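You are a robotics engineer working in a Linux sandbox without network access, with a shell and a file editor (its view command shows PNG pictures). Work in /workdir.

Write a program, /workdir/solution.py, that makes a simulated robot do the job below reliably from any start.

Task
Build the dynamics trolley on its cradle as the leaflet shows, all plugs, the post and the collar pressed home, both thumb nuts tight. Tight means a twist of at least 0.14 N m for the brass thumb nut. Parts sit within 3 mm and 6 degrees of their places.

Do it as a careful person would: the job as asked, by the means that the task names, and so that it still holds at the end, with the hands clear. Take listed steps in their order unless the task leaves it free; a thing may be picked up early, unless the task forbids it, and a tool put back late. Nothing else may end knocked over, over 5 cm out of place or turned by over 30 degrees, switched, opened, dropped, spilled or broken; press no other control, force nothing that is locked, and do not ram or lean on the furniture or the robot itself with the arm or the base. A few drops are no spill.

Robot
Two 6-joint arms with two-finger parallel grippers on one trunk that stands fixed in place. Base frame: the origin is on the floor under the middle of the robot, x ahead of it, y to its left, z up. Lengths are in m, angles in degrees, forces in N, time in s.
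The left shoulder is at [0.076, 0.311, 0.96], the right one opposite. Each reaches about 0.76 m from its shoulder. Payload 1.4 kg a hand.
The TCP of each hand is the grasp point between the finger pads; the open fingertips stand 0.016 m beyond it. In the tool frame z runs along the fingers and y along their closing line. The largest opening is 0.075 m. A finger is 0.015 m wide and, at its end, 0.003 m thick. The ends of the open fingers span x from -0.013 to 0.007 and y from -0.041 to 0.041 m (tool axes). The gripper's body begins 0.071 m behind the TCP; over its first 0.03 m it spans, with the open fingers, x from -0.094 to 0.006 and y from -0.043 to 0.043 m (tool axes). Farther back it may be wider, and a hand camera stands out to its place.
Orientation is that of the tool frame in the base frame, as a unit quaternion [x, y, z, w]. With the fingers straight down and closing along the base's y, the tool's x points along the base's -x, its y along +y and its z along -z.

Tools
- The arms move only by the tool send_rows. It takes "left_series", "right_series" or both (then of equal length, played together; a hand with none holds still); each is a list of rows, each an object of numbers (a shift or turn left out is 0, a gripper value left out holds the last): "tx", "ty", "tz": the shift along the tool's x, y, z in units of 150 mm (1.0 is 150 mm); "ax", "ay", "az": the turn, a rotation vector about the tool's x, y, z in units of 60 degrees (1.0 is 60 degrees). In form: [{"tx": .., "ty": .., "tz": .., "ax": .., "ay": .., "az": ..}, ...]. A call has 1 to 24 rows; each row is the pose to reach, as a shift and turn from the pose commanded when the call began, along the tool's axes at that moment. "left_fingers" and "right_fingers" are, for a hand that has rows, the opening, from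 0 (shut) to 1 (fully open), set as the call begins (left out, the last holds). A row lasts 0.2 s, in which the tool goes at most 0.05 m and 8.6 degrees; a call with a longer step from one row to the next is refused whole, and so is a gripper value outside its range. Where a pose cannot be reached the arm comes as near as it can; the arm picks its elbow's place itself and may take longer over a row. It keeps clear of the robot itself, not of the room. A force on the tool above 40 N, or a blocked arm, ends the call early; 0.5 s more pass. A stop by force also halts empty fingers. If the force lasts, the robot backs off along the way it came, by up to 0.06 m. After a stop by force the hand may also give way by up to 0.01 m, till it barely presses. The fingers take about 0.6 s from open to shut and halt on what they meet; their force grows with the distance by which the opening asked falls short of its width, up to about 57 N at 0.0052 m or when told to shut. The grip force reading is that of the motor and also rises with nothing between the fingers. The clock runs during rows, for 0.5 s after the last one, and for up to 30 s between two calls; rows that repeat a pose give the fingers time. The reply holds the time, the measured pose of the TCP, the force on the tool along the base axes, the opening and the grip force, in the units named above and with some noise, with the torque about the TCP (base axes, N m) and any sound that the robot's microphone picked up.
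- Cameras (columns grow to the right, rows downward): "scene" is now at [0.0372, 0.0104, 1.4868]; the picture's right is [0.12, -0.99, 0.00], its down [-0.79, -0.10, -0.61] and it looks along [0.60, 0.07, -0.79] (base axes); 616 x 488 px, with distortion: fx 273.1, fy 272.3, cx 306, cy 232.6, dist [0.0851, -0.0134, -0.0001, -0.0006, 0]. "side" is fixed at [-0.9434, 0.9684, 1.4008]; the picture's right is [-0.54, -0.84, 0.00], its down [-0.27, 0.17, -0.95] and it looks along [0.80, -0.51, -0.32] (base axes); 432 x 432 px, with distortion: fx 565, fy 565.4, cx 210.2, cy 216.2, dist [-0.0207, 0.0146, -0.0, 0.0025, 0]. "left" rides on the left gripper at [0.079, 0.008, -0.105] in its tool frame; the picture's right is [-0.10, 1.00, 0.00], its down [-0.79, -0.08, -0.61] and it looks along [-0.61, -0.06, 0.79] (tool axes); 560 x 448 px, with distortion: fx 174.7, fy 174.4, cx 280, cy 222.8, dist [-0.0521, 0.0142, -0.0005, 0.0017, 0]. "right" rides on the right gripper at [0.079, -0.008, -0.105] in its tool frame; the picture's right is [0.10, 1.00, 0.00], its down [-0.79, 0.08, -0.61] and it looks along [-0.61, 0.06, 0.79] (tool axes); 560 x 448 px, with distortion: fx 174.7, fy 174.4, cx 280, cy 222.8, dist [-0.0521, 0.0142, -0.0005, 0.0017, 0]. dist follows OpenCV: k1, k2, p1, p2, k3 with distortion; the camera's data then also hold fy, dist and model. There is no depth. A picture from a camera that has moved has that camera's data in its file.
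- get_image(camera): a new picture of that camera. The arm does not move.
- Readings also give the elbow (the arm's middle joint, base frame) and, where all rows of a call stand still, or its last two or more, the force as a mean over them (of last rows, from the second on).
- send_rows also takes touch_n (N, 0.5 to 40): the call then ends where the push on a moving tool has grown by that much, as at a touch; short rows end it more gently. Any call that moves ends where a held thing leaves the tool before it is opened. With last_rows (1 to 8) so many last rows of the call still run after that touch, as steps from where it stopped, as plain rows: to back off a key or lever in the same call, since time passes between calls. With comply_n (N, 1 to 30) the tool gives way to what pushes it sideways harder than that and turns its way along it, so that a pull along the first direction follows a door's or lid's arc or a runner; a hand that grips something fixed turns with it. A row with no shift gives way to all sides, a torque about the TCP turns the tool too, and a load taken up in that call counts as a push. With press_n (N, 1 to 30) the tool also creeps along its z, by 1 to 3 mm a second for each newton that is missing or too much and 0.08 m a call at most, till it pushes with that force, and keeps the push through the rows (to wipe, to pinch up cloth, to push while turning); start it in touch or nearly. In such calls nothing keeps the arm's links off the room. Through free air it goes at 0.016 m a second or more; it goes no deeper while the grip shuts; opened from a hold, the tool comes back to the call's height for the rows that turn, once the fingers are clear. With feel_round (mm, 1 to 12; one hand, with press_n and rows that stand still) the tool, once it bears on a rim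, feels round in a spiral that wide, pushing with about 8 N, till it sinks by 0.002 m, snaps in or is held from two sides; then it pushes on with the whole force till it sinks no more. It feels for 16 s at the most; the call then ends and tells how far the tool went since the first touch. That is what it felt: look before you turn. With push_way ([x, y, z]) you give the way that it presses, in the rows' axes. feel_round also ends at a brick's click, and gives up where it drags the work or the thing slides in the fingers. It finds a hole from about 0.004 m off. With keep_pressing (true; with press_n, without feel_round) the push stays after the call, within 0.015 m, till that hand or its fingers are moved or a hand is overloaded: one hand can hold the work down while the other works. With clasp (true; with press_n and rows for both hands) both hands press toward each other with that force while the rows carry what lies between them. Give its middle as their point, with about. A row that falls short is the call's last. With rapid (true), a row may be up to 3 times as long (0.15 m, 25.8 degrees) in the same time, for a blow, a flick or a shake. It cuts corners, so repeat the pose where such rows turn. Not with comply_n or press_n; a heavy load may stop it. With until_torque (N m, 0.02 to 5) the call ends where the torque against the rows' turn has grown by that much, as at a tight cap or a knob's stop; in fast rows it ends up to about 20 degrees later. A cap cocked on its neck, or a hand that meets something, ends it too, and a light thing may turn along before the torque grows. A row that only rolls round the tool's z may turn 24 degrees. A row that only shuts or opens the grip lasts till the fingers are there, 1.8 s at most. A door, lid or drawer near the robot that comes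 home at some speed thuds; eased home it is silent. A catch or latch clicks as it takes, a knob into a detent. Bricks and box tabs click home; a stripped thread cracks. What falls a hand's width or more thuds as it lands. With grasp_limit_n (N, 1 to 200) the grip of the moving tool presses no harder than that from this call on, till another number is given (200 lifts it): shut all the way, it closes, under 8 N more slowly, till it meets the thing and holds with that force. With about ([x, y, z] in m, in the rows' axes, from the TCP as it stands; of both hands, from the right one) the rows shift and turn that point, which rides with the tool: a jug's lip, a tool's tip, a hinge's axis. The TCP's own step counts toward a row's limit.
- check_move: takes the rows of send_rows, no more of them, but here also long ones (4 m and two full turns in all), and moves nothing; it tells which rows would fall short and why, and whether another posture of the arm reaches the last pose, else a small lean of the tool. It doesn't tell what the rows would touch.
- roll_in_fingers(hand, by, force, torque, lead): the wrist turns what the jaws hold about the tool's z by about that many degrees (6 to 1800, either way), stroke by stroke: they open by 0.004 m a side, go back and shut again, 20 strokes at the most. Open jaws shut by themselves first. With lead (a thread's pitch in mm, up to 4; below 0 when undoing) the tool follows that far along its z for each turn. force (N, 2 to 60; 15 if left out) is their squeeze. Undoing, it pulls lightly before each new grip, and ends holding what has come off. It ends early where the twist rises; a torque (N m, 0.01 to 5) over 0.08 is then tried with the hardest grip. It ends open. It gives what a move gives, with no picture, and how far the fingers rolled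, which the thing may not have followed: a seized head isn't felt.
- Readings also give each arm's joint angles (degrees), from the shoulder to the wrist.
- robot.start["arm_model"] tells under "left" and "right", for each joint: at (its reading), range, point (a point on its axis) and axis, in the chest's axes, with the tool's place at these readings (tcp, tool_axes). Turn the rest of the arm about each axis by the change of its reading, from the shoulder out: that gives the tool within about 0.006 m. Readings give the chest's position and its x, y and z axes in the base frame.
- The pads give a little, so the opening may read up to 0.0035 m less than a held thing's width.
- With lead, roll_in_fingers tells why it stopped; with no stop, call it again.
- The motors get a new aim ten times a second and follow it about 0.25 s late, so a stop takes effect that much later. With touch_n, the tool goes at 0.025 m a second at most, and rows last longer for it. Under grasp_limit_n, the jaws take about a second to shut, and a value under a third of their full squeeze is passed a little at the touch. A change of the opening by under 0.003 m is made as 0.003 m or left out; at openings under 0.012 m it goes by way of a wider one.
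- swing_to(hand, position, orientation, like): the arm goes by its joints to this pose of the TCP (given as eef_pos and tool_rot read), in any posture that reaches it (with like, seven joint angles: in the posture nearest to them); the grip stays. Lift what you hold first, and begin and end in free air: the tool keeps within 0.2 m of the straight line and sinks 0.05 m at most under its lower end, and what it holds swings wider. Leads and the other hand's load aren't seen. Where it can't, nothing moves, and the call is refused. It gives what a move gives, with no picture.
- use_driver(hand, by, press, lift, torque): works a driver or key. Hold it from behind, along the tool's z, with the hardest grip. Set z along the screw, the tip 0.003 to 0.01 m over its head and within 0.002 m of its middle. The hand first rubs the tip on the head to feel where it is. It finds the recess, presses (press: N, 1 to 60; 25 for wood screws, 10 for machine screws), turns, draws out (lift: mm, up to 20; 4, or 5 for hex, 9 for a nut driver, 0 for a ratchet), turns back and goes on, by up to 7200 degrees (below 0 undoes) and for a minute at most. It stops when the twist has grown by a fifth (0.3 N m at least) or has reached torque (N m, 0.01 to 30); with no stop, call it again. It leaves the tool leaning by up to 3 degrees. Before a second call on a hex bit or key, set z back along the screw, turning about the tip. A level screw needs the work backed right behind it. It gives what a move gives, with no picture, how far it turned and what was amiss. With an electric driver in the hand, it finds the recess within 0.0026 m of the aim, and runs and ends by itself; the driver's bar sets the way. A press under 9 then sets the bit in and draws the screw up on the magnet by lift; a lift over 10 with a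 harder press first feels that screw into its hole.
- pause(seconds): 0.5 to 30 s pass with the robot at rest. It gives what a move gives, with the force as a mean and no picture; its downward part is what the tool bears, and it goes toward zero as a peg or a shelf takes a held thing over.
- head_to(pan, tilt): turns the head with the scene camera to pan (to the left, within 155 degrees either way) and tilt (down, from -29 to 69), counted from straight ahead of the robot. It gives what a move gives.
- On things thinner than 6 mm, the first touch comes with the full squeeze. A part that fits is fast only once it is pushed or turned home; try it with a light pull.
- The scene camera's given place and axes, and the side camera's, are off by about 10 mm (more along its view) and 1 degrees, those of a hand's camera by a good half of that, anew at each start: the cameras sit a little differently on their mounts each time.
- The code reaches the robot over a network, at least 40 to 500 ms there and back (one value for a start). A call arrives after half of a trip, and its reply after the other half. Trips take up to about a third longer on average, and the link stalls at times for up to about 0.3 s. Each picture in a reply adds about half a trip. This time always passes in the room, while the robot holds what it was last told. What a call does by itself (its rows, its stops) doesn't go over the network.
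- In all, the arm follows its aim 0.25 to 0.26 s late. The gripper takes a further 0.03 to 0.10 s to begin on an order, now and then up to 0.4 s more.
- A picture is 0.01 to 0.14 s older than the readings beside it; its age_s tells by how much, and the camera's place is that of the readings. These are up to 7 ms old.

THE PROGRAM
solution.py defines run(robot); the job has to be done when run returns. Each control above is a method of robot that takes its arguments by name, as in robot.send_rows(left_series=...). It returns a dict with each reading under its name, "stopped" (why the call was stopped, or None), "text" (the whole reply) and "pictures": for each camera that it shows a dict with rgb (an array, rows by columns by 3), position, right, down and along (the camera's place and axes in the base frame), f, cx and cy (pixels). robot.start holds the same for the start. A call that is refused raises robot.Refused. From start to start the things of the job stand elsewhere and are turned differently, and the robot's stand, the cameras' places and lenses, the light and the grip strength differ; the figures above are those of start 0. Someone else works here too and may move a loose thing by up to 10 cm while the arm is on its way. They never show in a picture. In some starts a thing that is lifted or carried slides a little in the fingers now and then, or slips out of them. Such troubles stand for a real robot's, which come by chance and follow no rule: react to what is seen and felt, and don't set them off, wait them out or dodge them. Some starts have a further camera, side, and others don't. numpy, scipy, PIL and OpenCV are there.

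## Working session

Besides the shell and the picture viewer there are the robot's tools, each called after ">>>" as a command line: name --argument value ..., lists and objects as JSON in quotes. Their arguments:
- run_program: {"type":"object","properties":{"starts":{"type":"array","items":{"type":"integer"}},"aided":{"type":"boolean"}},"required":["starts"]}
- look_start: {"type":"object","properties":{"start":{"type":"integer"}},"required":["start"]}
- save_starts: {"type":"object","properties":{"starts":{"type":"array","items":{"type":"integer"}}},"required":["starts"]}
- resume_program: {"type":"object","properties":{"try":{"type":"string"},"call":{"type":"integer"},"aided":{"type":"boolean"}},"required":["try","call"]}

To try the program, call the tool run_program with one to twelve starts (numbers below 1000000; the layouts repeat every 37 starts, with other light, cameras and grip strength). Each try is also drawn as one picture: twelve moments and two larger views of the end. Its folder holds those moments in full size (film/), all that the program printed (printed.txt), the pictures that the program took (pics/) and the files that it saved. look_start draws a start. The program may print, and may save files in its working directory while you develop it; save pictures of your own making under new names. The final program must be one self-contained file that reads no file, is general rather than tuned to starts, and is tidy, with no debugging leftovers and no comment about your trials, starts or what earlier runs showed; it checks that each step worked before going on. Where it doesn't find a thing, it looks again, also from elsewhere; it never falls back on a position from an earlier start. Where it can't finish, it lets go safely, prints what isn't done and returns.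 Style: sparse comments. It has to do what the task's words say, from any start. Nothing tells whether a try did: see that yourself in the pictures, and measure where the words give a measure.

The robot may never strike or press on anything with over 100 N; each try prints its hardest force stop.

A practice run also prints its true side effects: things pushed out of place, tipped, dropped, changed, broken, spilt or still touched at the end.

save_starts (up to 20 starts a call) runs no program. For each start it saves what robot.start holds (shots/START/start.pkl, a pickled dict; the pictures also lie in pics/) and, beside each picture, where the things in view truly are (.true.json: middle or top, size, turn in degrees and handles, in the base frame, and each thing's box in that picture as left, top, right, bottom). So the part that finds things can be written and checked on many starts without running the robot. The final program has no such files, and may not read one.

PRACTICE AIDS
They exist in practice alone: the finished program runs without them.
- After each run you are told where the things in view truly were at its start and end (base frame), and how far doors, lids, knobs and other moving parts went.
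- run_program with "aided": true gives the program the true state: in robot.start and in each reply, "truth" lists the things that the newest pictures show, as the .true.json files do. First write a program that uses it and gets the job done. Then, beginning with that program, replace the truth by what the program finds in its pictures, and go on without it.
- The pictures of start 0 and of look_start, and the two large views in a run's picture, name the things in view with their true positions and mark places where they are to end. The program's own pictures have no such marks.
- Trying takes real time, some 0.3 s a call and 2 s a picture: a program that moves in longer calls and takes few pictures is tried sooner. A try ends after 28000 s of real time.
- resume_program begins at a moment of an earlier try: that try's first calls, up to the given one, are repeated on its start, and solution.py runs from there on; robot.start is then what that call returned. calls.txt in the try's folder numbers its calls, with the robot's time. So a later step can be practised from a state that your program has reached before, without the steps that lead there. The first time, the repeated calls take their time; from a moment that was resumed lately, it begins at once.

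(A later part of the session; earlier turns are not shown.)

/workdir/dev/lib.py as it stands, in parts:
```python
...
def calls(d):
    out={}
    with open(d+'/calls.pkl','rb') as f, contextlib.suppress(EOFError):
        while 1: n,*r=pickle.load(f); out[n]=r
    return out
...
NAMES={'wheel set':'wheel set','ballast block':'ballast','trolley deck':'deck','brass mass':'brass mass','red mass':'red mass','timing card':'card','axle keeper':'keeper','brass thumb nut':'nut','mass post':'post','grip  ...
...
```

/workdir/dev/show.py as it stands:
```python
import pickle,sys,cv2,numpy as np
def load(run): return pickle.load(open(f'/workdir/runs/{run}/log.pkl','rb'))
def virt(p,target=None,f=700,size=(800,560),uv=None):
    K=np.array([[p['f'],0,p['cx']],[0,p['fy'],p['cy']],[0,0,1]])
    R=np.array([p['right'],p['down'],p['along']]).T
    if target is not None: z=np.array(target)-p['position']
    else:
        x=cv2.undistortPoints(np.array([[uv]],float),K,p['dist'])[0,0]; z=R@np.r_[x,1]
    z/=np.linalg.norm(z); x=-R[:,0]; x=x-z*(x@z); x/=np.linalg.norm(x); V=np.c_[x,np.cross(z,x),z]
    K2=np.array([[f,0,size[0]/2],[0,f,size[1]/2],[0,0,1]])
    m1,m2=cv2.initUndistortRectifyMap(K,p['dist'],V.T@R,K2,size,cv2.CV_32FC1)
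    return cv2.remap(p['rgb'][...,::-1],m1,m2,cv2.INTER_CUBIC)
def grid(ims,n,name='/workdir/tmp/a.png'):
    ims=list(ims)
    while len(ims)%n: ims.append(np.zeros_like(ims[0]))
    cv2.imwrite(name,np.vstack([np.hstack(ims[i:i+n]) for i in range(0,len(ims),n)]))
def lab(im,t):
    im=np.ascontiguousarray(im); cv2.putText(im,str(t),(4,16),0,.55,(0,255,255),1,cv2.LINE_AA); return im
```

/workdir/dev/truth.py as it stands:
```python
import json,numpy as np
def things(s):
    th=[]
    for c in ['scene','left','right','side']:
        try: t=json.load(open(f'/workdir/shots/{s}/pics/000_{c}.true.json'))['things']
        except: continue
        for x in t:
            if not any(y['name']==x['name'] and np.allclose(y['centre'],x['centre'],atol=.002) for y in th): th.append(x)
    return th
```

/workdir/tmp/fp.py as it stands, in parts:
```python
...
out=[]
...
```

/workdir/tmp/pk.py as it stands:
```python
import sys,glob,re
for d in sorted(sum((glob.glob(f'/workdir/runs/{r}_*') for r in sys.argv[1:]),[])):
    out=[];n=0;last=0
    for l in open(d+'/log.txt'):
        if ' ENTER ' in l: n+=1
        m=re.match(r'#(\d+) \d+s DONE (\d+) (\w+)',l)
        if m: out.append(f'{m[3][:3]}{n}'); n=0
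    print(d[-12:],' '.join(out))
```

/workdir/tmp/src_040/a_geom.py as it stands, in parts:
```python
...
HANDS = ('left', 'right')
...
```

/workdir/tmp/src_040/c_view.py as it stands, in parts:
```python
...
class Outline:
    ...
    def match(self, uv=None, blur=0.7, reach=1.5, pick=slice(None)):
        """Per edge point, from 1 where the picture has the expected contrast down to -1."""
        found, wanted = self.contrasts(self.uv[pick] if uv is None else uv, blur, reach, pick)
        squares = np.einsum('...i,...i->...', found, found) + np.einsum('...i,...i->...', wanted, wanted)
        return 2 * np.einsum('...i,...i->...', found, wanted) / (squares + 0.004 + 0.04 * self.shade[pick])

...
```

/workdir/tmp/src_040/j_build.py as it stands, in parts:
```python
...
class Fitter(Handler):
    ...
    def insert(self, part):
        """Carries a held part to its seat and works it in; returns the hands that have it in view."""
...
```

View /workdir/tmp/a.png

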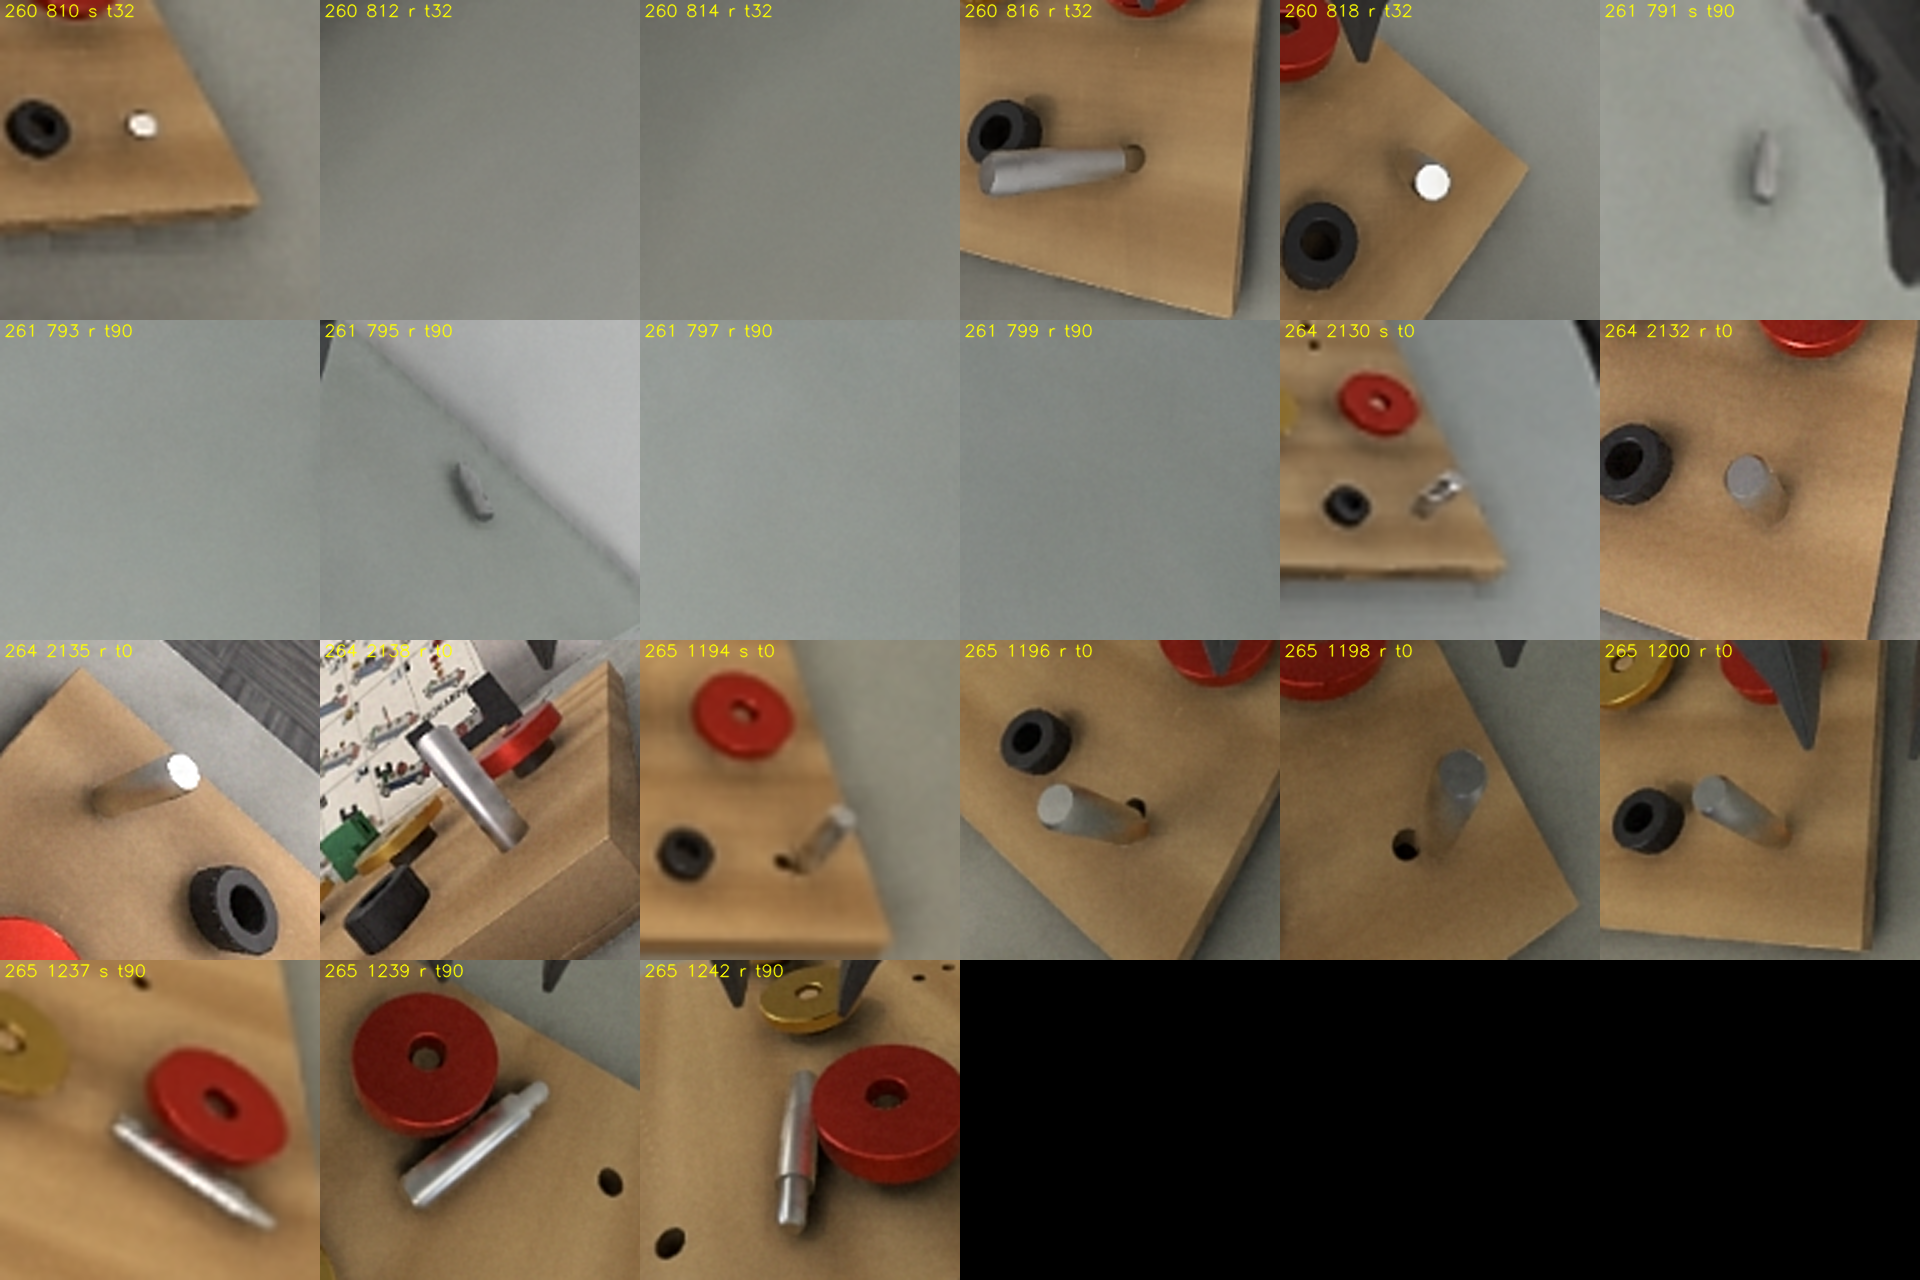

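```bash
cd /workdir && awk '/DROP tow eye/{p=1} p{print} /FAILED tow/{if(p)exit}' runs/040_start261/log.txt | grep -v "^Fitting\|settle\|look [lr] \|ready\|sunk\|swept" | cut -c1-190 | head -70
```

```text
#340 587s DROP tow eye [-0 -4 -12] [568 -246 785]
#344 592s TROUBLE Trouble dropped on purpose grasp2891<pick_up2542<bring2573<fit2649<act2798
#353 612s   pins tow eye kept
#353 612s inspect tow eye [581.0 -257.0 758.0] 1.20 [567.2 -252.9 762.8][-1.6 0.7 -93.9]
#353 612s PLAN tow eye 18.9 [('r', 17, 19), ('l', 17, 61), ('r', 17, 149), ('l', 17, 49)] 1s
#366 634s   closed 17.0/17.4 [-0.5 1.2 -0.5][-0.3 0.2 -0.2]
#373 648s   locate rl 0.62 moved [-0.3 0.5 -0.2][3.0 0.3 -0.7] T? 
#377 653s   locate rl 0.60 moved [0.0 -0.1 -0.1][-0.6 -0.0 0.0] T? 
#379 657s   closed 16.7/17.4 [-0.9 -0.7 0.3][0.2 -0.1 0.1]
#385 662s   locate lr 0.76 moved [0.0 -0.6 -0.3][-0.8 0.1 -0.7] T? 
#385 662s TROUBLE Trouble the hands cannot meet at the tow eye hand_over1995<bring2578<fit2649<act2798
#398 690s   pins tow eye kept
#398 690s PLAN tow eye 10.1 [('r', 17, 51), ('l', 17, 79)] 0s
#405 706s   closed 16.7/17.4 [-1.0 -1.2 -0.8][-0.1 0.1 -0.1]
#409 717s TROUBLE Trouble the tow eye slipped out study1971<hand_over2003<bring2578<fit2649<act2798
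#421 748s   pins tow eye kept
#421 748s inspect tow eye [572.0 -41.0 758.0] 0.72 [564.6 -42.4 775.1][86.5 -66.2 -101.9]
#421 748s PLAN tow eye inf [] 0s
#421 748s TROUBLE Trouble no grip brings the tow eye to its place pick_up2541<bring2573<fit2649<act2798
#432 770s   pins tow eye kept
#432 770s inspect tow eye [572.0 -44.0 758.0] 0.35 [565.1 -42.1 775.3][81.6 -77.2 -109.1]
#438 788s   pins tow eye kept
#438 788s inspect tow eye [572.0 142.0 758.0] 0.34 [569.5 145.3 764.7][-126.8 1.1 126.8]
#444 809s   pins tow eye flipped
#444 809s inspect tow eye [575.0 -77.0 758.0] 0.41 [561.1 -48.7 770.8][17.6 -81.0 -137.7]
#452 832s   pins tow eye flipped
#452 832s inspect tow eye [635.0 109.0 758.0] 0.64 [617.7 132.0 792.8][39.1 -47.2 -94.8]
#452 832s PLAN tow eye 18.3 [('l', 17, 64), ('r', 17, 66), ('l', 17, 84)] 0s
#467 855s   closed 0.0/17.4 [-2.8 0.5 -0.4][0.0 -0.7 -0.2]
#467 855s TROUBLE Trouble the left fingers missed the tow eye shut1845<close_on1869<close_on2835<grasp1887<grasp2879<pick_up2542<bring2573<fit2649<act2798
#480 889s   pins tow eye kept
#480 889s inspect tow eye [632.0 106.0 758.0] 0.45 [585.6 109.6 824.5][92.0 54.6 98.2]
#484 904s   pins tow eye flipped
#484 904s inspect tow eye [646.0 150.1 758.0] 0.23 [622.4 126.4 779.7][-123.3 5.1 -2.8]
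#488 913s   pins tow eye kept
#488 913s inspect tow eye [572.0 145.0 758.0] 0.54 [555.0 127.5 770.5][-8.1 83.8 -148.1]
#492 925s   pins tow eye flipped
#492 925s inspect tow eye [635.0 1.0 758.0] 0.32 [608.2 -8.5 788.8][-18.1 88.7 18.1]
#499 944s   pins tow eye kept
#499 944s inspect tow eye [578.0 169.0 758.0] 0.61 [566.8 176.9 774.9][60.3 5.7 15.7]
#499 944s PLAN tow eye 24.1 [('l', 17, 30), ('r', 17, 120), ('l', 17, 110)] 0s
#510 960s   closed 0.0/17.4 [0.3 -3.1 -4.8][0.7 -0.0 -0.6]
#510 960s TROUBLE Trouble the left fingers missed the tow eye shut1845<close_on1869<close_on2835<grasp1887<grasp2879<pick_up2542<bring2573<fit2649<act2798
#510 960s FAILED tow eye
```

```bash
cd /workdir && for s in 267 268 276; do echo == $s; awk '/DROP tow eye/{p=1} p{print} /DONE.*tow/{if(p)exit}' runs/040_start$s/log.txt | grep -v "^Fitting\|settle\|look [lr] \|ready\|sunk\|swept\|scan\|press" | cut -c1-170 | head -36; done
```

```text
== 267
#398 679s DROP tow eye [10 -4 0] [486 -251 798]
#402 684s TROUBLE Trouble dropped on purpose grasp2891<pick_up2542<bring2573<fit2649<act2798
#412 710s   pins tow eye kept
#412 710s inspect tow eye [500.0 -251.0 758.0] 1.14 [485.9 -251.2 768.8][-22.3 -29.1 -73.8]
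#412 710s PLAN tow eye 7.0 [('r', 31, 16)] 1s
#420 728s   closed 31.1/31.4 [1.4 0.6 0.0][-0.0 -0.2 0.1]
#431 748s EXAMINE moved [1.5 0.5 -0.4][0.6 -2.0 -1.1] T? tilt 38 0.68
#431 748s TROUBLE Trouble the tow eye cannot be set in with this grip insert2140<bring2581<fit2649<act2798
#445 783s   pins tow eye kept
#445 783s PLAN tow eye 2.7 [('l', 31, 2)] 0s
#460 809s   closed 31.0/31.4 [-0.2 -0.0 -1.6][-0.1 0.5 0.1]
#470 824s EXAMINE moved [2.6 0.2 -0.5][-0.6 -23.3 -0.0] T? tilt 18 0.61
#477 846s   locate lr 0.61 moved [-0.2 -0.0 -0.3][-0.1 0.4 -0.0] T? 
#480 849s   locate lr 0.56 moved [-0.0 -0.1 0.1][-0.0 -0.7 -0.3] T? 
#500 873s   gauge 6.5 [-1.1 0.3 5.3]0 T? F[-1 0 8]
#500 873s ENTER tow eye True [-1.1 0.3 5.3]0 T? F[-1 0 8] lean 33
#504 887s    TEXT heard: snap [-0.4 0.3 18.9]
#506 889s HOME tow eye True [0.3 1.8 0.6]0 T? F[1 0 0]
#508 893s DONE 5 tow eye cpu 80
== 268
#494 773s DROP tow eye [2 -1 -4] [590 -290 794]
#498 778s TROUBLE Trouble dropped on purpose grasp2891<pick_up2542<bring2573<fit2649<act2798
#507 798s   pins tow eye kept
#507 798s inspect tow eye [605.0 -302.0 758.0] 1.07 [588.5 -296.5 761.8][-1.9 0.9 -82.2]
#507 798s PLAN tow eye 17.2 [('r', 17, 28), ('l', 17, 92), ('r', 17, 178), ('l', 17, 28)] 1s
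#517 815s   closed 16.8/17.4 [-0.4 -1.3 -0.3][-0.0 -0.1 0.1]
#524 830s   locate rl 0.61 moved [-0.2 -0.4 0.2][-0.1 1.1 -0.1] T? 
#527 833s   locate rl 0.60 moved [0.1 -0.3 0.2][-0.1 -0.5 -0.1] T? 
#533 842s   closed 16.8/17.4 [-0.6 -0.2 -1.8][0.0 0.2 -0.5]
#539 845s   locate lr 0.58 moved [-0.0 -1.2 0.0][0.1 -0.9 -0.7] T? 
#545 863s   locate lr 0.47 moved [-0.1 2.5 -1.5][-0.5 0.1 1.0] T? 
#549 867s   locate lr 0.48 moved [-0.1 0.4 -0.3][0.5 0.1 0.2] T? 
#556 876s   closed 16.8/17.4 [-0.6 0.0 -0.8][0.1 0.4 0.2]
#562 880s   locate rl 0.56 moved [-0.1 -0.4 -0.3][-2.0 1.2 0.7] T? 
#562 880s TROUBLE Trouble the hands cannot meet at the tow eye hand_over1995<bring2578<fit2649<act2798
#575 906s   pins tow eye kept
#575 906s PLAN tow eye 12.4 [('r', 17, 1), ('l', 17, 119)] 0s
#584 922s   closed 17.1/17.4 [-0.1 -1.0 0.3][0.1 -0.1 0.0]
#591 936s   locate rl 0.38 moved [-0.4 -0.0 -0.2][-0.2 1.7 0.4] T? 
#595 941s   locate rl 0.40 moved [-0.4 0.1 -0.0][0.2 1.3 0.0] T? 
#607 956s   closed 17.1/17.4 [-1.7 -1.0 0.9][-0.2 -0.1 -0.1]
#613 960s   locate lr 0.69 moved [-0.3 -1.5 -0.4][-0.6 -1.0 2.2] T? 
#621 973s EXAMINE moved [0.9 3.5 -1.3][-5.6 -0.5 -0.6] T? tilt 37 0.48
#621 973s TROUBLE Trouble the tow eye cannot be set in with this grip insert2140<bring2581<fit2649<act2798
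#625 981s PLAN tow eye 12.5 [('l', 17, 29), ('r', 17, 97), ('l', 17, 7)] 0s
#630 994s   locate lr 0.54 moved [-0.1 -0.5 0.4][2.4 -0.2 0.0] T? 
#634 999s   locate lr 0.54 moved [-0.0 -0.1 0.3][1.6 -0.4 0.5] T? 
#643 1010s   closed 16.8/17.4 [-1.2 -0.8 -0.5][-0.4 -0.2 -0.8]
#649 1014s   locate rl 0.74 moved [-0.4 -0.7 -0.1][-1.2 1.1 -0.3] T? 
#653 1022s   locate rl 0.68 moved [0.1 0.1 -0.0][-0.1 -0.0 0.2] T? 
#657 1026s   locate rl 0.70 moved [-0.1 0.2 0.1][-0.1 0.2 -0.1] T? 
#662 1032s   closed 16.8/17.4 [-0.3 1.2 0.2][-0.1 0.2 -0.3]
#668 1036s   locate lr 0.61 moved [0.2 0.3 -0.7][-1.3 1.2 0.1] T? 
#675 1049s EXAMINE moved [-0.4 2.6 -1.0][1.1 0.6 0.5] T? tilt 0 0.51
#680 1060s   locate lr 0.60 moved [0.1 0.1 0.0][0.4 -0.3 -0.0] T? 
#683 1063s   locate lr 0.54 moved [0.1 0.3 0.1][0.6 -0.0 -0.3] T? 
== 276
#467 744s DROP tow eye [4 -0 -1] [529 -194 792]
#471 749s TROUBLE Trouble dropped on purpose grasp2891<pick_up2542<bring2573<fit2649<act2798
#481 774s   pins tow eye kept
#481 774s inspect tow eye [551.0 -188.0 758.0] 1.06 [529.0 -192.6 769.6][-25.7 -28.8 -83.4]
#481 774s PLAN tow eye 5.2 [('l', 17, 46)] 1s
#492 798s   closed 17.0/17.4 [-0.5 -0.4 -0.5][-0.2 0.1 -0.1]
#502 814s EXAMINE moved [-0.1 -1.0 0.6][0.7 -1.4 -0.4] T? tilt 15 0.63
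#502 814s TROUBLE Trouble the tow eye cannot be set in with this grip insert2140<bring2581<fit2649<act2798
#514 842s   pins tow eye kept
#514 842s PLAN tow eye 5.9 [('l', 17, 43)] 0s
#527 861s   closed 16.8/17.4 [0.5 0.1 0.2][0.4 0.2 -0.1]
#537 873s EXAMINE moved [-0.2 -1.5 -1.9][-6.6 -1.9 0.3] T? tilt 31 0.56
#542 886s   locate lr 0.60 moved [-0.1 -0.5 0.3][-1.7 -0.0 0.5] T? 
#545 890s   locate lr 0.55 moved [-0.1 -0.1 -0.2][-0.4 -0.0 0.3] T? 
#567 915s   gauge 6.8 [-3.4 -0.6 4.5]1 T? F[1 0 8]
#567 915s ENTER tow eye True [-3.4 -0.6 4.5]1 T? F[1 0 8] lean 47
#576 930s   locate l 0.58 moved [0.3 -1.0 1.1][3.1 0.4 0.2] T? 
#576 930s HOME tow eye False [-2.7 -1.0 2.7]3 T? F[-1 0 2]
#579 934s   locate l 0.43 moved [-0.8 -0.4 0.3][1.9 0.5 -1.3] T? 
#579 934s REVIEW tow eye 0.43 [-3.1 -0.2 3.0]5 T?
#579 934s POKE tow eye
#587 948s    TEXT heard: snap [0.1 0.8 14.6]
#591 953s DONE 5 tow eye cpu 85
```

```bash
cd /workdir/tmp && sed -n '/^#398/,/^#421/p' ../runs/040_start261/log.txt | cut -c1-200; OMP_NUM_THREADS=1 python3 - <<'E'
import sys; sys.path.insert(0,'/workdir/dev')
from lib import *
L=calls('/workdir/runs/040_start261')
for n in range(385,416):
    nm,k,r=L[n]; print(n,nm,r.get('heard'),r.get('stopped'),r.get('right_opening'),r.get('right_eef_pos'))
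E
ls ../runs/040_start261/raw | awk '$1>"0384" && $1<"0425"' | tr '\n' ' '
```

```text
#398 690s   look l cradle 0.58 tow eye 0.48
#398 690s   pins tow eye kept
#398 690s PLAN tow eye 10.1 [('r', 17, 51), ('l', 17, 79)] 0s
#401 700s   look r cradle 0.53 tow eye 0.38
#403 702s   look r cradle 0.55 tow eye 0.40
#405 706s   closed 16.7/17.4 [-1.0 -1.2 -0.8][-0.1 0.1 -0.1]
#406 706s   look r cradle 0.61 tow eye 0.43
#409 717s TROUBLE Trouble the tow eye slipped out study1971<hand_over2003<bring2578<fit2649<act2798
Fitting the tow eye, attempt 3: the tow eye slipped out.
#418 739s   look r cradle 0.47
#421 748s   look r cradle 0.61
385 get_image None None None None
386 send_rows None None 0.0241 [0.4134, -0.0667, 0.9438]
387 send_rows None None 0.0241 [0.4134, -0.0667, 0.9438]
388 send_rows None None 0.0241 [0.4134, -0.0667, 0.9438]
389 send_rows None None 0.0241 [0.3755, -0.0864, 0.9749]
390 send_rows None None 0.0241 [0.3749, -0.0866, 0.9738]
391 send_rows None None 0.0241 [0.3746, -0.0866, 0.9736]
392 send_rows None None 0.0241 [0.3744, -0.0867, 0.9734]
393 send_rows None None 0.0241 [0.3741, -0.0865, 0.9735]
394 send_rows None None 0.0241 [0.374, -0.0865, 0.9734]
395 send_rows None None 0.0241 [0.3737, -0.0865, 0.9731]
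396 get_image None None None None
397 send_rows None None 0.0241 [0.3734, -0.0869, 0.973]
398 get_image None None None None
399 send_rows None None 0.0241 [0.373, -0.087, 0.9727]
400 send_rows None None 0.0241 [0.3915, 0.1678, 0.808]
401 get_image None None None None
402 send_rows None None 0.0241 [0.3978, 0.1865, 0.7914]
403 get_image None None None None
404 send_rows None None 0.0241 [0.4034, 0.2007, 0.7809]
405 send_rows None None 0.0167 [0.4049, 0.1998, 0.7816]
406 get_image None None None None
407 send_rows None None 0.0037 [0.4047, 0.1997, 0.8129]
408 send_rows None None 0.0037 [0.4576, 0.0521, 0.9411]
409 send_rows None None 0.0037 [0.4581, 0.0522, 0.944]
410 send_rows None None 0.0037 [0.4573, 0.0519, 0.9418]
411 send_rows None None 0.0037 [0.4573, 0.0519, 0.9418]
412 send_rows None None 0.0037 [0.4574, 0.0518, 0.9418]
413 send_rows None None 0.0037 [0.2912, -0.4506, 0.9799]
414 send_rows None None 0.0037 [0.2909, -0.4506, 0.98]
415 head_to None None 0.0037 [0.2908, -0.4507, 0.98]
0384.pkl 0385.pkl 0396.pkl 0398.pkl 0401.pkl 0403.pkl 0406.pkl 0416.pkl 0418.pkl 0421.pkl 
```

```bash
cd /workdir && grep -h -B6 "fell short\|arm stopped" runs/040_start{260,267,276}/log.txt | grep -v "^Fitting" | cut -c1-260 | head -60
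```

```text
#255 432s   pins keeper kept
#255 432s inspect keeper [245.0 181.0 758.0] 1.14 [240.0 181.6 748.0][80.5 56.4 51.9]
#255 432s PLAN keeper 8.5 [('l', 14, 10), ('r', 17, 93)] 1s
#257 439s   look l wheel set 0.69 keeper 0.75
#258 440s    TEXT left hand out of reach, approached as far as the arm can: row 2 (row 2: the arm would meet the robot's body; short by 0.007 m and 0.0 degrees) [1.1 -0.5 -0.9]
#258 440s FOLLOW [52.5 18.1 135.7 30.7 94.8 -59.5] [0.2 -2.9 -2.0 5.4 -0.3 0.1]
#258 440s TROUBLE Trouble the left arm fell short send1077<follow1090<follow2794<slide1105<advance1856<approach1881<grasp1887<grasp2879<pick_up2542<bring2573<fit2649<act2798
--
#106 186s   look l board 0.68 wheel set 0.66
#114 206s   locate lr 0.62 moved [0.1 0.1 0.0][-0.3 -0.0 -0.7] T[-0.9 -2.1 1.2]/2 
#117 210s   locate lr 0.56 moved [0.0 0.2 0.0][0.0 0.1 -0.7] T[-0.6 -1.9 -0.1]/3 
#122 218s   ready [2.4 -1.4 14.4]1 T[1.6 -3.8 14.0]/3 F[0 0 -1]
#123 219s    TEXT left hand out of reach, approached as far as the arm can: row 2 (row 2: the arm would meet the other arm; short by 0.004 m and 1.0 degrees) [-4.2 -1.6 0.7]
#123 219s FOLLOW [28.0 48.4 74.7 60.7 90.1 -63.3] [0.0 -0.7 -0.0 0.0 0.0 0.0]
#123 219s TROUBLE Trouble the left arm fell short send1077<follow1090<follow2794<sink2170<sink2772<lower2194<peck2221<insert2145<bring2581<fit2649<act2798
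--
#83 152s PLAN wheel set 1.3 [('l', 7, 0)] 1s
#85 159s   look l board 0.68 wheel set 0.67
#87 161s   look l board 0.70 wheel set 0.67
#92 167s   settle 2.11 in 4
#93 168s    TEXT stopped in row 2 (left hand): the force on the tool passed its limit at 40 N (the readings are from after the stop); the commanded pose is now the measured one [0.7 0.2 -0.3]
#93 168s   closed 7.2/7.4 [1.5 0.8 -0.9][0.1 0.4 0.1]
#93 168s TROUBLE Trouble the left arm stopped: stopped in row 2 (left hand): the force on the tool passed its limit at 40 N (the readings are from after the stop); the commanded pose is now the measured one send1074<relax1082<shut1838<close_on1869<close_on2835
```

```bash
cd /workdir && cd tmp && OMP_NUM_THREADS=1 python3 pk.py 040 | cut -c1-200; cd ..; awk '/DONE 2 ballast/{p=1} p{print} /DONE 3/{if(p)exit}' runs/040_start264/log.txt | grep -v "^Fitting\|settle\|look [lr] \|ready\|scan\|press" | cut -c1-150 | head -70
```

```text
040_start260 whe1 whe1 bal1 kee1 kee2 tow1 buf6 dec1 nut1 nut1 cli1 car1
040_start261 whe1 whe1 bal1 kee1 kee1 buf1 dec2 nut1 nut1 cli2
040_start262 whe1 whe2 bal4 kee1 kee1 tow1 buf2 dec1 nut2 nut1 pos2 bra9 bra1 red1 cli1 col1 car1
040_start264 whe6 whe1 bal1 kee33 kee11 tow2 buf1 dec1 nut1 nut10 cli1
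040_start265 whe1 whe1 bal1 kee1 kee1 tow1 buf4 dec1 nut12 nut1 cli1
040_start267 whe1 whe1 bal1 kee1 kee1 tow1 buf1 dec1 nut1 nut3
040_start268 whe1 whe1 bal2 kee1 kee1 tow1 buf1 dec1 nut1 nut1 cli1
040_start276 whe1 whe1 bal1 kee1 kee4 tow1 buf1 dec1 nut1 nut1 cli1
#368 565s DONE 2 ballast cpu 39
#372 574s PLAN keeper 3.0 [('r', 17, 30)] 2s
#388 600s   closed 17.2/17.2 [-0.5 2.1 0.3][-0.6 0.0 0.2]
#396 618s   locate rl 0.64 moved [-0.6 -0.0 2.6][-1.4 -0.5 -1.0] T[-1.3 -3.3 0.8]/0 
#399 622s   locate rl 0.53 moved [0.0 0.1 0.0][0.3 -0.3 -0.1] T[-1.2 -2.9 0.8]/1 
#403 628s   sunk [-0.1 -0.8 7.7]0 T[1.9 -2.8 9.9]/1 F[-6 0 3]
#418 646s   swept 15 [-0.5 1.8 8.6]1 T[0.9 0.2 9.9]/1 F[2 0 1]
#420 647s   gauge 9.6 [0.4 2.6 5.8]1 T[0.9 -0.8 9.9]/1 F[2 -0 10]
#420 647s ENTER keeper False [0.4 2.6 5.8]1 T[0.9 -0.8 9.9]/1 F[2 -0 10] lean 30
#421 650s   sunk [-2.1 -0.7 12.4]1 T[-1.1 -2.8 12.9]/1 F[2 0 -2]
#425 655s   sunk [-0.0 -0.4 8.0]1 T[2.9 -1.8 9.9]/1 F[-3 0 2]
#435 666s   swept 10 [-0.4 1.8 8.5]1 T[1.9 1.2 9.9]/1 F[-2 1 2]
#437 668s   gauge inf [0.8 2.0 5.5]1 T[1.9 1.2 9.9]/1 F[4 0 12]
#437 668s ENTER keeper False [0.8 2.0 5.5]1 T[1.9 1.2 9.9]/1 F[4 0 12] lean 30
#438 670s   sunk [-1.4 -0.3 13.7]1 T[0.9 -1.8 13.9]/0 F[4 0 -2]
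#445 678s   sunk [-0.7 -0.3 7.8]1 T[-0.1 -2.8 9.9]/0 F[-4 -0 2]
#460 695s   swept 15 [-0.3 -0.1 8.8]2 T[-0.1 -0.8 9.9]/1 F[-1 0 2]
#462 696s   gauge 9.5 [-0.1 0.5 5.6]3 T[-0.1 -0.8 9.9]/1 F[-3 -0 8]
#462 696s ENTER keeper False [-0.1 0.5 5.6]3 T[-0.1 -0.8 9.9]/1 F[-3 -0 8] lean 28
#463 699s   sunk [-2.2 -0.7 10.4]3 T[-2.1 -3.8 9.9]/2 F[0 -1 -2]
#469 706s   sunk [0.4 -0.5 8.4]1 T[0.9 -0.8 9.9]/1 F[-6 0 3]
#480 719s   swept 11 [-0.5 2.2 8.8]1 T[-0.1 1.2 9.9]/1 F[-0 0 2]
#482 720s   gauge inf [0.5 2.9 5.6]1 T[-0.1 1.2 9.9]/1 F[2 1 12]
#482 720s ENTER keeper False [0.5 2.9 5.6]1 T[-0.1 1.2 9.9]/1 F[2 1 12] lean 30
#483 722s   sunk [1.6 0.5 15.9]1 T[1.9 -0.8 15.9]/1 F[5 0 -1]
#486 724s   locate rl 0.51 moved [0.6 -0.0 0.3][-0.1 -0.6 -0.3] T[-1.6 -2.7 0.8]/1 
#492 733s   sunk [-0.7 -0.6 7.8]1 T[3.1 -0.8 9.8]/2 F[-4 1 1]
#503 746s   swept 11 [-0.9 0.8 8.3]1 T[2.1 1.2 9.8]/2 F[-2 1 1]
#505 747s   gauge 9.6 [-0.0 1.2 5.4]2 T[2.1 -0.8 9.8]/2 F[-1 0 10]
#505 747s ENTER keeper False [-0.0 1.2 5.4]2 T[2.1 -0.8 9.8]/2 F[-1 0 10] lean 30
#506 749s   sunk [-0.8 -1.9 10.2]2 T[2.1 -2.8 9.8]/2 F[2 0 -2]
#509 753s   sunk [0.6 0.0 8.0]0 T[4.1 0.2 10.8]/2 F[-4 1 2]
#519 765s   swept 10 [-0.7 3.3 8.5]1 T[3.1 4.2 9.8]/1 F[-1 0 1]
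#521 766s   gauge inf [0.3 4.1 5.6]1 T[3.1 4.2 9.8]/1 F[-1 0 10]
#521 766s ENTER keeper False [0.3 4.1 5.6]1 T[3.1 4.2 9.8]/1 F[-1 0 10] lean 31
#522 768s   sunk [-1.5 1.6 10.3]1 T[2.1 1.2 9.8]/1 F[2 0 -1]
#530 778s   sunk [-0.6 -0.6 7.8]0 T[-0.9 -0.8 9.8]/2 F[-6 -0 2]
#544 794s   swept 14 [-1.6 3.9 8.7]1 T[-1.9 3.2 9.8]/1 F[-3 1 -0]
#546 796s   gauge inf [-0.8 4.5 5.6]1 T[-1.9 3.2 9.8]/1 F[-1 1 10]
#546 796s ENTER keeper False [-0.8 4.5 5.6]1 T[-1.9 3.2 9.8]/1 F[-1 1 10] lean 31
#547 798s   sunk [-3.7 2.0 10.6]1 T[-3.9 1.2 9.8]/0 F[2 0 -1]
#551 803s   sunk [1.1 -0.1 7.9]1 T[4.1 1.2 9.8]/1 F[-7 -0 2]
#560 813s   swept 9 [-0.4 2.4 8.7]1 T[2.1 4.2 9.8]/1 F[-1 0 1]
#562 815s   gauge inf [0.4 2.9 5.4]1 T[2.1 4.2 9.8]/1 F[-4 -0 10]
#562 815s ENTER keeper False [0.4 2.9 5.4]1 T[2.1 4.2 9.8]/1 F[-4 -0 10] lean 31
#563 817s   sunk [-0.9 0.8 10.4]1 T[2.1 2.2 9.8]/0 F[2 0 -2]
#566 818s   locate rl 0.45 moved [0.2 0.1 0.2][0.2 -1.6 -0.3] T[-0.8 -2.6 0.4]/2 
#571 826s   sunk [-0.3 -0.3 8.1]0 T[0.2 -2.8 10.8]/3 F[-0 -0 4]
#582 839s   swept 11 [-2.1 5.4 8.8]1 T[-0.8 3.2 10.8]/2 F[0 1 1]
#584 840s   gauge inf [-1.2 5.7 5.8]1 T[-1.8 3.2 10.8]/2 F[-0 1 10]
#584 840s ENTER keeper False [-1.2 5.7 5.8]1 T[-1.8 3.2 10.8]/2 F[-0 1 10] lean 32
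#585 843s   sunk [-0.5 4.0 15.1]2 T[0.2 1.2 14.8]/2 F[6 1 -0]
#590 849s   sunk [-0.7 -0.0 7.8]1 T[1.2 1.2 9.8]/1 F[-6 -0 4]
#605 866s   swept 15 [-2.0 2.1 8.7]2 T[-0.8 4.2 9.8]/1 F[-0 1 1]
#607 868s   gauge inf [-0.9 2.8 5.7]2 T[-0.8 4.2 9.8]/1 F[1 0 9]
#607 868s ENTER keeper False [-0.9 2.8 5.7]2 T[-0.8 4.2 9.8]/1 F[1 0 9] lean 31
#608 870s   sunk [-2.5 0.9 10.7]2 T[-1.8 2.2 9.8]/0 F[3 0 -3]
#613 877s   sunk [-0.7 0.3 8.3]1 T[3.2 -0.8 10.8]/3 F[-6 0 3]
#622 887s   swept 9 [-1.1 2.1 9.0]1 T[2.2 2.2 10.8]/2 F[-6 0 0]
#624 888s   gauge inf [-0.6 2.3 5.9]1 T[2.2 1.2 10.8]/2 F[-2 0 9]
#624 888s ENTER keeper False [-0.6 2.3 5.9]1 T[2.2 1.2 10.8]/2 F[-2 0 9] lean 33
#625 890s   sunk [1.5 0.3 14.7]1 T[4.2 0.2 14.8]/2 F[3 0 -2]
#633 900s   sunk [-0.6 0.0 8.0]0 T[2.2 1.2 10.8]/2 F[-6 -0 3]
#644 913s   swept 11 [-1.3 1.3 8.8]1 T[1.2 5.2 9.8]/1 F[-2 1 1]
#646 914s   gauge inf [0.0 1.5 5.9]1 T[1.2 5.2 9.8]/1 F[-0 0 9]
#646 914s ENTER keeper False [0.0 1.5 5.9]1 T[1.2 5.2 9.8]/1 F[-0 0 9] lean 32
#647 917s   sunk [-1.7 0.3 10.6]1 T[0.2 4.2 9.8]/1 F[1 0 -2]
#647 917s TROUBLE Trouble the keeper does not go in insert2154<bring2581<fit2649<act2798
#652 925s PLAN keeper 1.8 [('r', 17, 32)] 0s
#663 949s EXAMINE moved [-0.3 -0.2 -0.1][-0.8 1.5 0.2] T[-3.3 -3.1 0.4]/16 tilt 16 0.68
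```

```bash
cd /workdir/tmp && cat > yw.py <<'E'
import sys; sys.path.insert(0,'/workdir/dev')
from lib import *
import re
for d in sorted(glob.glob('/workdir/runs/040_*')):
    L=calls(d); out=[]; last=None
    for l in open(d+'/log.txt'):
        m=re.match(r'#(\d+) \S+ ENTER (keeper|buffer|clip) (\w+)',l)
        if m:
            n=int(m[1]); k=max(j for j in range(n-12,n) if L[j][0]=='send_rows' and 'truth' in L[j][2] and j<n-2); r=L[k][2]
            tools=[np.array(r[h+'_eef_pos']) for h in HANDS]
            ts=[t for t in r['truth'] if NAMES.get(t['name'])==m[2]]
            t=max(ts,key=lambda t:t['centre'][2])
            out.append((m[2][:3] if m[2]!=last else '')+f"{(t['yaw'])%180-90:+.0f}/{t['tilt']}"+('*' if m[3]=='True' else '')); last=m[2] if m[3]!='True' else None
    print(os.path.basename(d)[-3:],' '.join(out))
E
OMP_NUM_THREADS=1 python3 yw.py
```

```text
260 kee-1/1* kee-1/1 +0/3* buf+1/2 +1/2 +0/2 +0/2 +0/2 +0/3* cli+0/1*
261 kee+0/2* kee+0/3* buf+1/1* cli-1/1 +0/2*
262 kee+1/0* kee+0/1* buf+0/0 +0/2* cli+0/3*
264 kee+0/1 -1/1 +0/1 +0/1 +0/2 +0/1 +0/1 +0/1 +1/2 +0/1 +0/2 +0/1 +0/2 +1/2 +0/1 +0/1 +0/2 +1/3 +0/2 +0/2 +1/2 +1/2 +0/2 +0/2 +1/2 +1/2 +1/0 +0/2 +0/1 +0/1 +0/1 +0/2 +0/1* kee+1/2 +1/2 +1/2 +1/2 +1/2 +1/2 +1/1 +1/2 +1/3 +1/4 +1/4* buf+2/2* cli+0/0*
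265 kee-2/2* kee-1/3* buf+0/1 -1/1 -1/1 +0/1* cli-1/1*
267 kee+0/1* kee-1/3* buf+0/2* cli-1/3*
268 kee-1/3* kee+0/4* buf+0/1* cli+0/1*
276 kee+0/1* kee-2/1 -1/2 -1/2 -1/3* buf+0/1* cli+0/2*
```

```bash
cd /workdir/tmp && cat > yw2.py <<'E'
import sys; sys.path.insert(0,'/workdir/dev')
from lib import *
d='/workdir/runs/040_start264'; L=calls(d); row=[]
for n in range(396,1500):
    r=L[n][2]
    if 'truth' not in r or L[n][0]!='send_rows': continue
    t=max([t for t in r['truth'] if t['name']=='axle keeper'],key=lambda t:(t['centre'][2]>0.78,-t['centre'][1]*(1 if n<1190 else -1)))
    c=np.array(t['centre'])*1000
    if 790<c[2]<803.5:
        s=f"{c[0]-538:+.0f},{c[1]-(-188 if c[1]<-100 else -11.5):+.0f}"+('!' if c[2]<800 else '')
        if not row or row[-1]!=s: row.append(s)
    elif row: print(n,' '.join(row)); row=[]
E
OMP_NUM_THREADS=1 python3 yw2.py | cut -c1-150 | head -50; grep -n "DONE [34] " ../runs/040_start264/log.txt
```

```text
401 +3,+2 +2,-1
421 +4,+0 +4,-1 +4,-2 +4,-3 +3,+3 +3,+2
438 +5,+1 +6,-4 +6,-3 +4,+4
464 +2,+0 +3,-5 +2,+0 +2,+1 +2,+2 +0,-1
466 -4,+1
483 +3,+2 +3,+0 +4,-3 +2,+4
489 +3,+2
507 +5,+2 +5,-1 +6,-3 +5,-3 +5,-2 +4,+4 +4,+2 +4,+0
523 +6,+3 +7,+1 +7,-3 +7,-2 +5,+7 +4,+4
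548 +1,+2 +2,-1 +3,-5 +1,+2 +0,+6 -2,+4
564 +6,+4 +6,+2 +6,+1 +7,-1 +7,-2 +7,-1 +6,+1 +5,+3 +4,+7 +4,+5
585 +2,+0 +3,-3 +4,-6 +4,-5 +3,-4 +3,-3 +1,+6 +0,+6
609 +3,+4 +3,+2 +4,+0 +3,-2 +3,-3 +3,-2 +1,+5 +1,+6 +1,+7 +0,+5
625 +5,+2 +5,+1 +6,-3 +4,+5 +4,+4
652 +4,+4 +4,+1 +3,+8 +2,+7 +2,+6
674 -1,+0
692 +3,+1 +3,-1 +4,-4 +4,-5 +2,+3 +2,+4 +1,+2
711 +5,+2 +5,+0 +5,-1 +6,-5 +4,+6 +4,+4 +3,+2
713 +1,+2
730 +1,+2 +1,+1 +1,-1 +1,-3 +2,-5 +0,+4 +0,+2 +0,+0
747 +7,+3 +8,-1 +6,+7 +4,+5
769 +4,+2 +4,-1 +5,-4 +5,-5 +5,-4 +4,-1 +2,+8 +2,+6 +2,+4
788 +1,+2 +2,+0 +2,-2 +2,-3 +1,-1 +1,+2 +0,+4 +0,+5 +0,+4
813 +2,+3 +1,+1 +1,+0 +1,-1 +2,-3 +2,-4 +2,-2 +1,+1 +1,+3 +1,+4 +0,+8 -1,+5 +4,+4
832 +4,+4 +5,+2 +5,+0 +5,-1 +5,+0 +4,+3 +4,+6 +3,+7 +4,+6
857 +6,+3 +7,+1 +7,-2 +7,-3 +7,-1 +6,+1 +5,+3 +5,+6 +5,+5 +5,+3
859 -4,+2
877 +3,+2 +4,+0 +4,-2 +4,-3 +4,-2 +3,+1 +3,+3 +2,+4 +2,+5 +2,+4 +2,+2
898 +2,+5 +2,+3 +2,+1 +3,+0 +2,+4 +1,+6 +1,+7 +2,+5
913 +6,+6 +5,+5 +6,+2 +6,+1 +7,+1 +6,+1 +6,+3 +5,+6 +5,+8
946 -161,-20!
985 +4,+2 +4,+1 +5,-1 +5,-4 +5,+0 +4,+2 +4,+5 +3,+4
1011 +0,+1 +0,+0 +0,-1 +0,-2 +3,-5 +2,-3 +1,+0 +0,+5 +0,+4 -1,+4
1033 +1,+2 +3,+0 +3,-1 +3,-4 +4,-4 +3,-2 +2,+1 +2,+3 +2,+4 +1,+5 -1,+3
1054 +8,+3 +9,+3 +9,+0 +9,-2 +9,+0 +8,+2 +8,+5 +7,+6 +7,+5 +1,+4
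1077 +2,+1 +3,+1 +4,-2 +4,-3 +4,-4 +1,+4 -1,+3
1093 +4,+3 +4,+2 +5,+0 +5,-3 +5,+0 +4,+4
1109 +5,+3 +6,+0 +7,-2 +7,-3 +7,-2 +6,-1 +5,+5 +5,+4 +1,+2
1132 +1,+2 +2,-1 +1,+0 +1,+1 +2,+0 -2,-1
1215 +2,-2 +3,-6 +3,-7 +2,-1 +2,+0 +1,+0 +0,+0!
1251 +2,-2 +3,+0 +4,+0 +2,-2 +0,-4 -1,-6 -2,-6
1253 -4,-2
1270 -2,-2 +1,+2 -1,-2 -5,-6 -6,-8 -2,-4
1296 -1,-2 +1,+0 +0,+0 +1,+0 +0,+0 +0,-0 -6,-8 -7,-8 -3,-2
1314 -3,-2 +0,+2 +1,+4 +1,+2 -2,-2 -5,-6 -6,-6
1336 -1,+2 +2,+6 +1,+4 -1,+2 -2,+2 -4,-2 -5,-2
1357 +1,-2 +4,+4 +3,+2 +0,-2 -1,-2 -3,+0 -4,+0
1374 -4,-0 +0,+4 -1,+4 -4,-0 -5,-2 -6,-4 -7,-4
1392 +2,-2 +5,+4 +2,-2 -1,-6 -2,-6
1413 +2,-2 +5,+4 +3,+0 +2,-0 +1,-2
380:#1162 1607s DONE 3 keeper cpu 84
491:#1474 2061s DONE 4 keeper cpu 110
```

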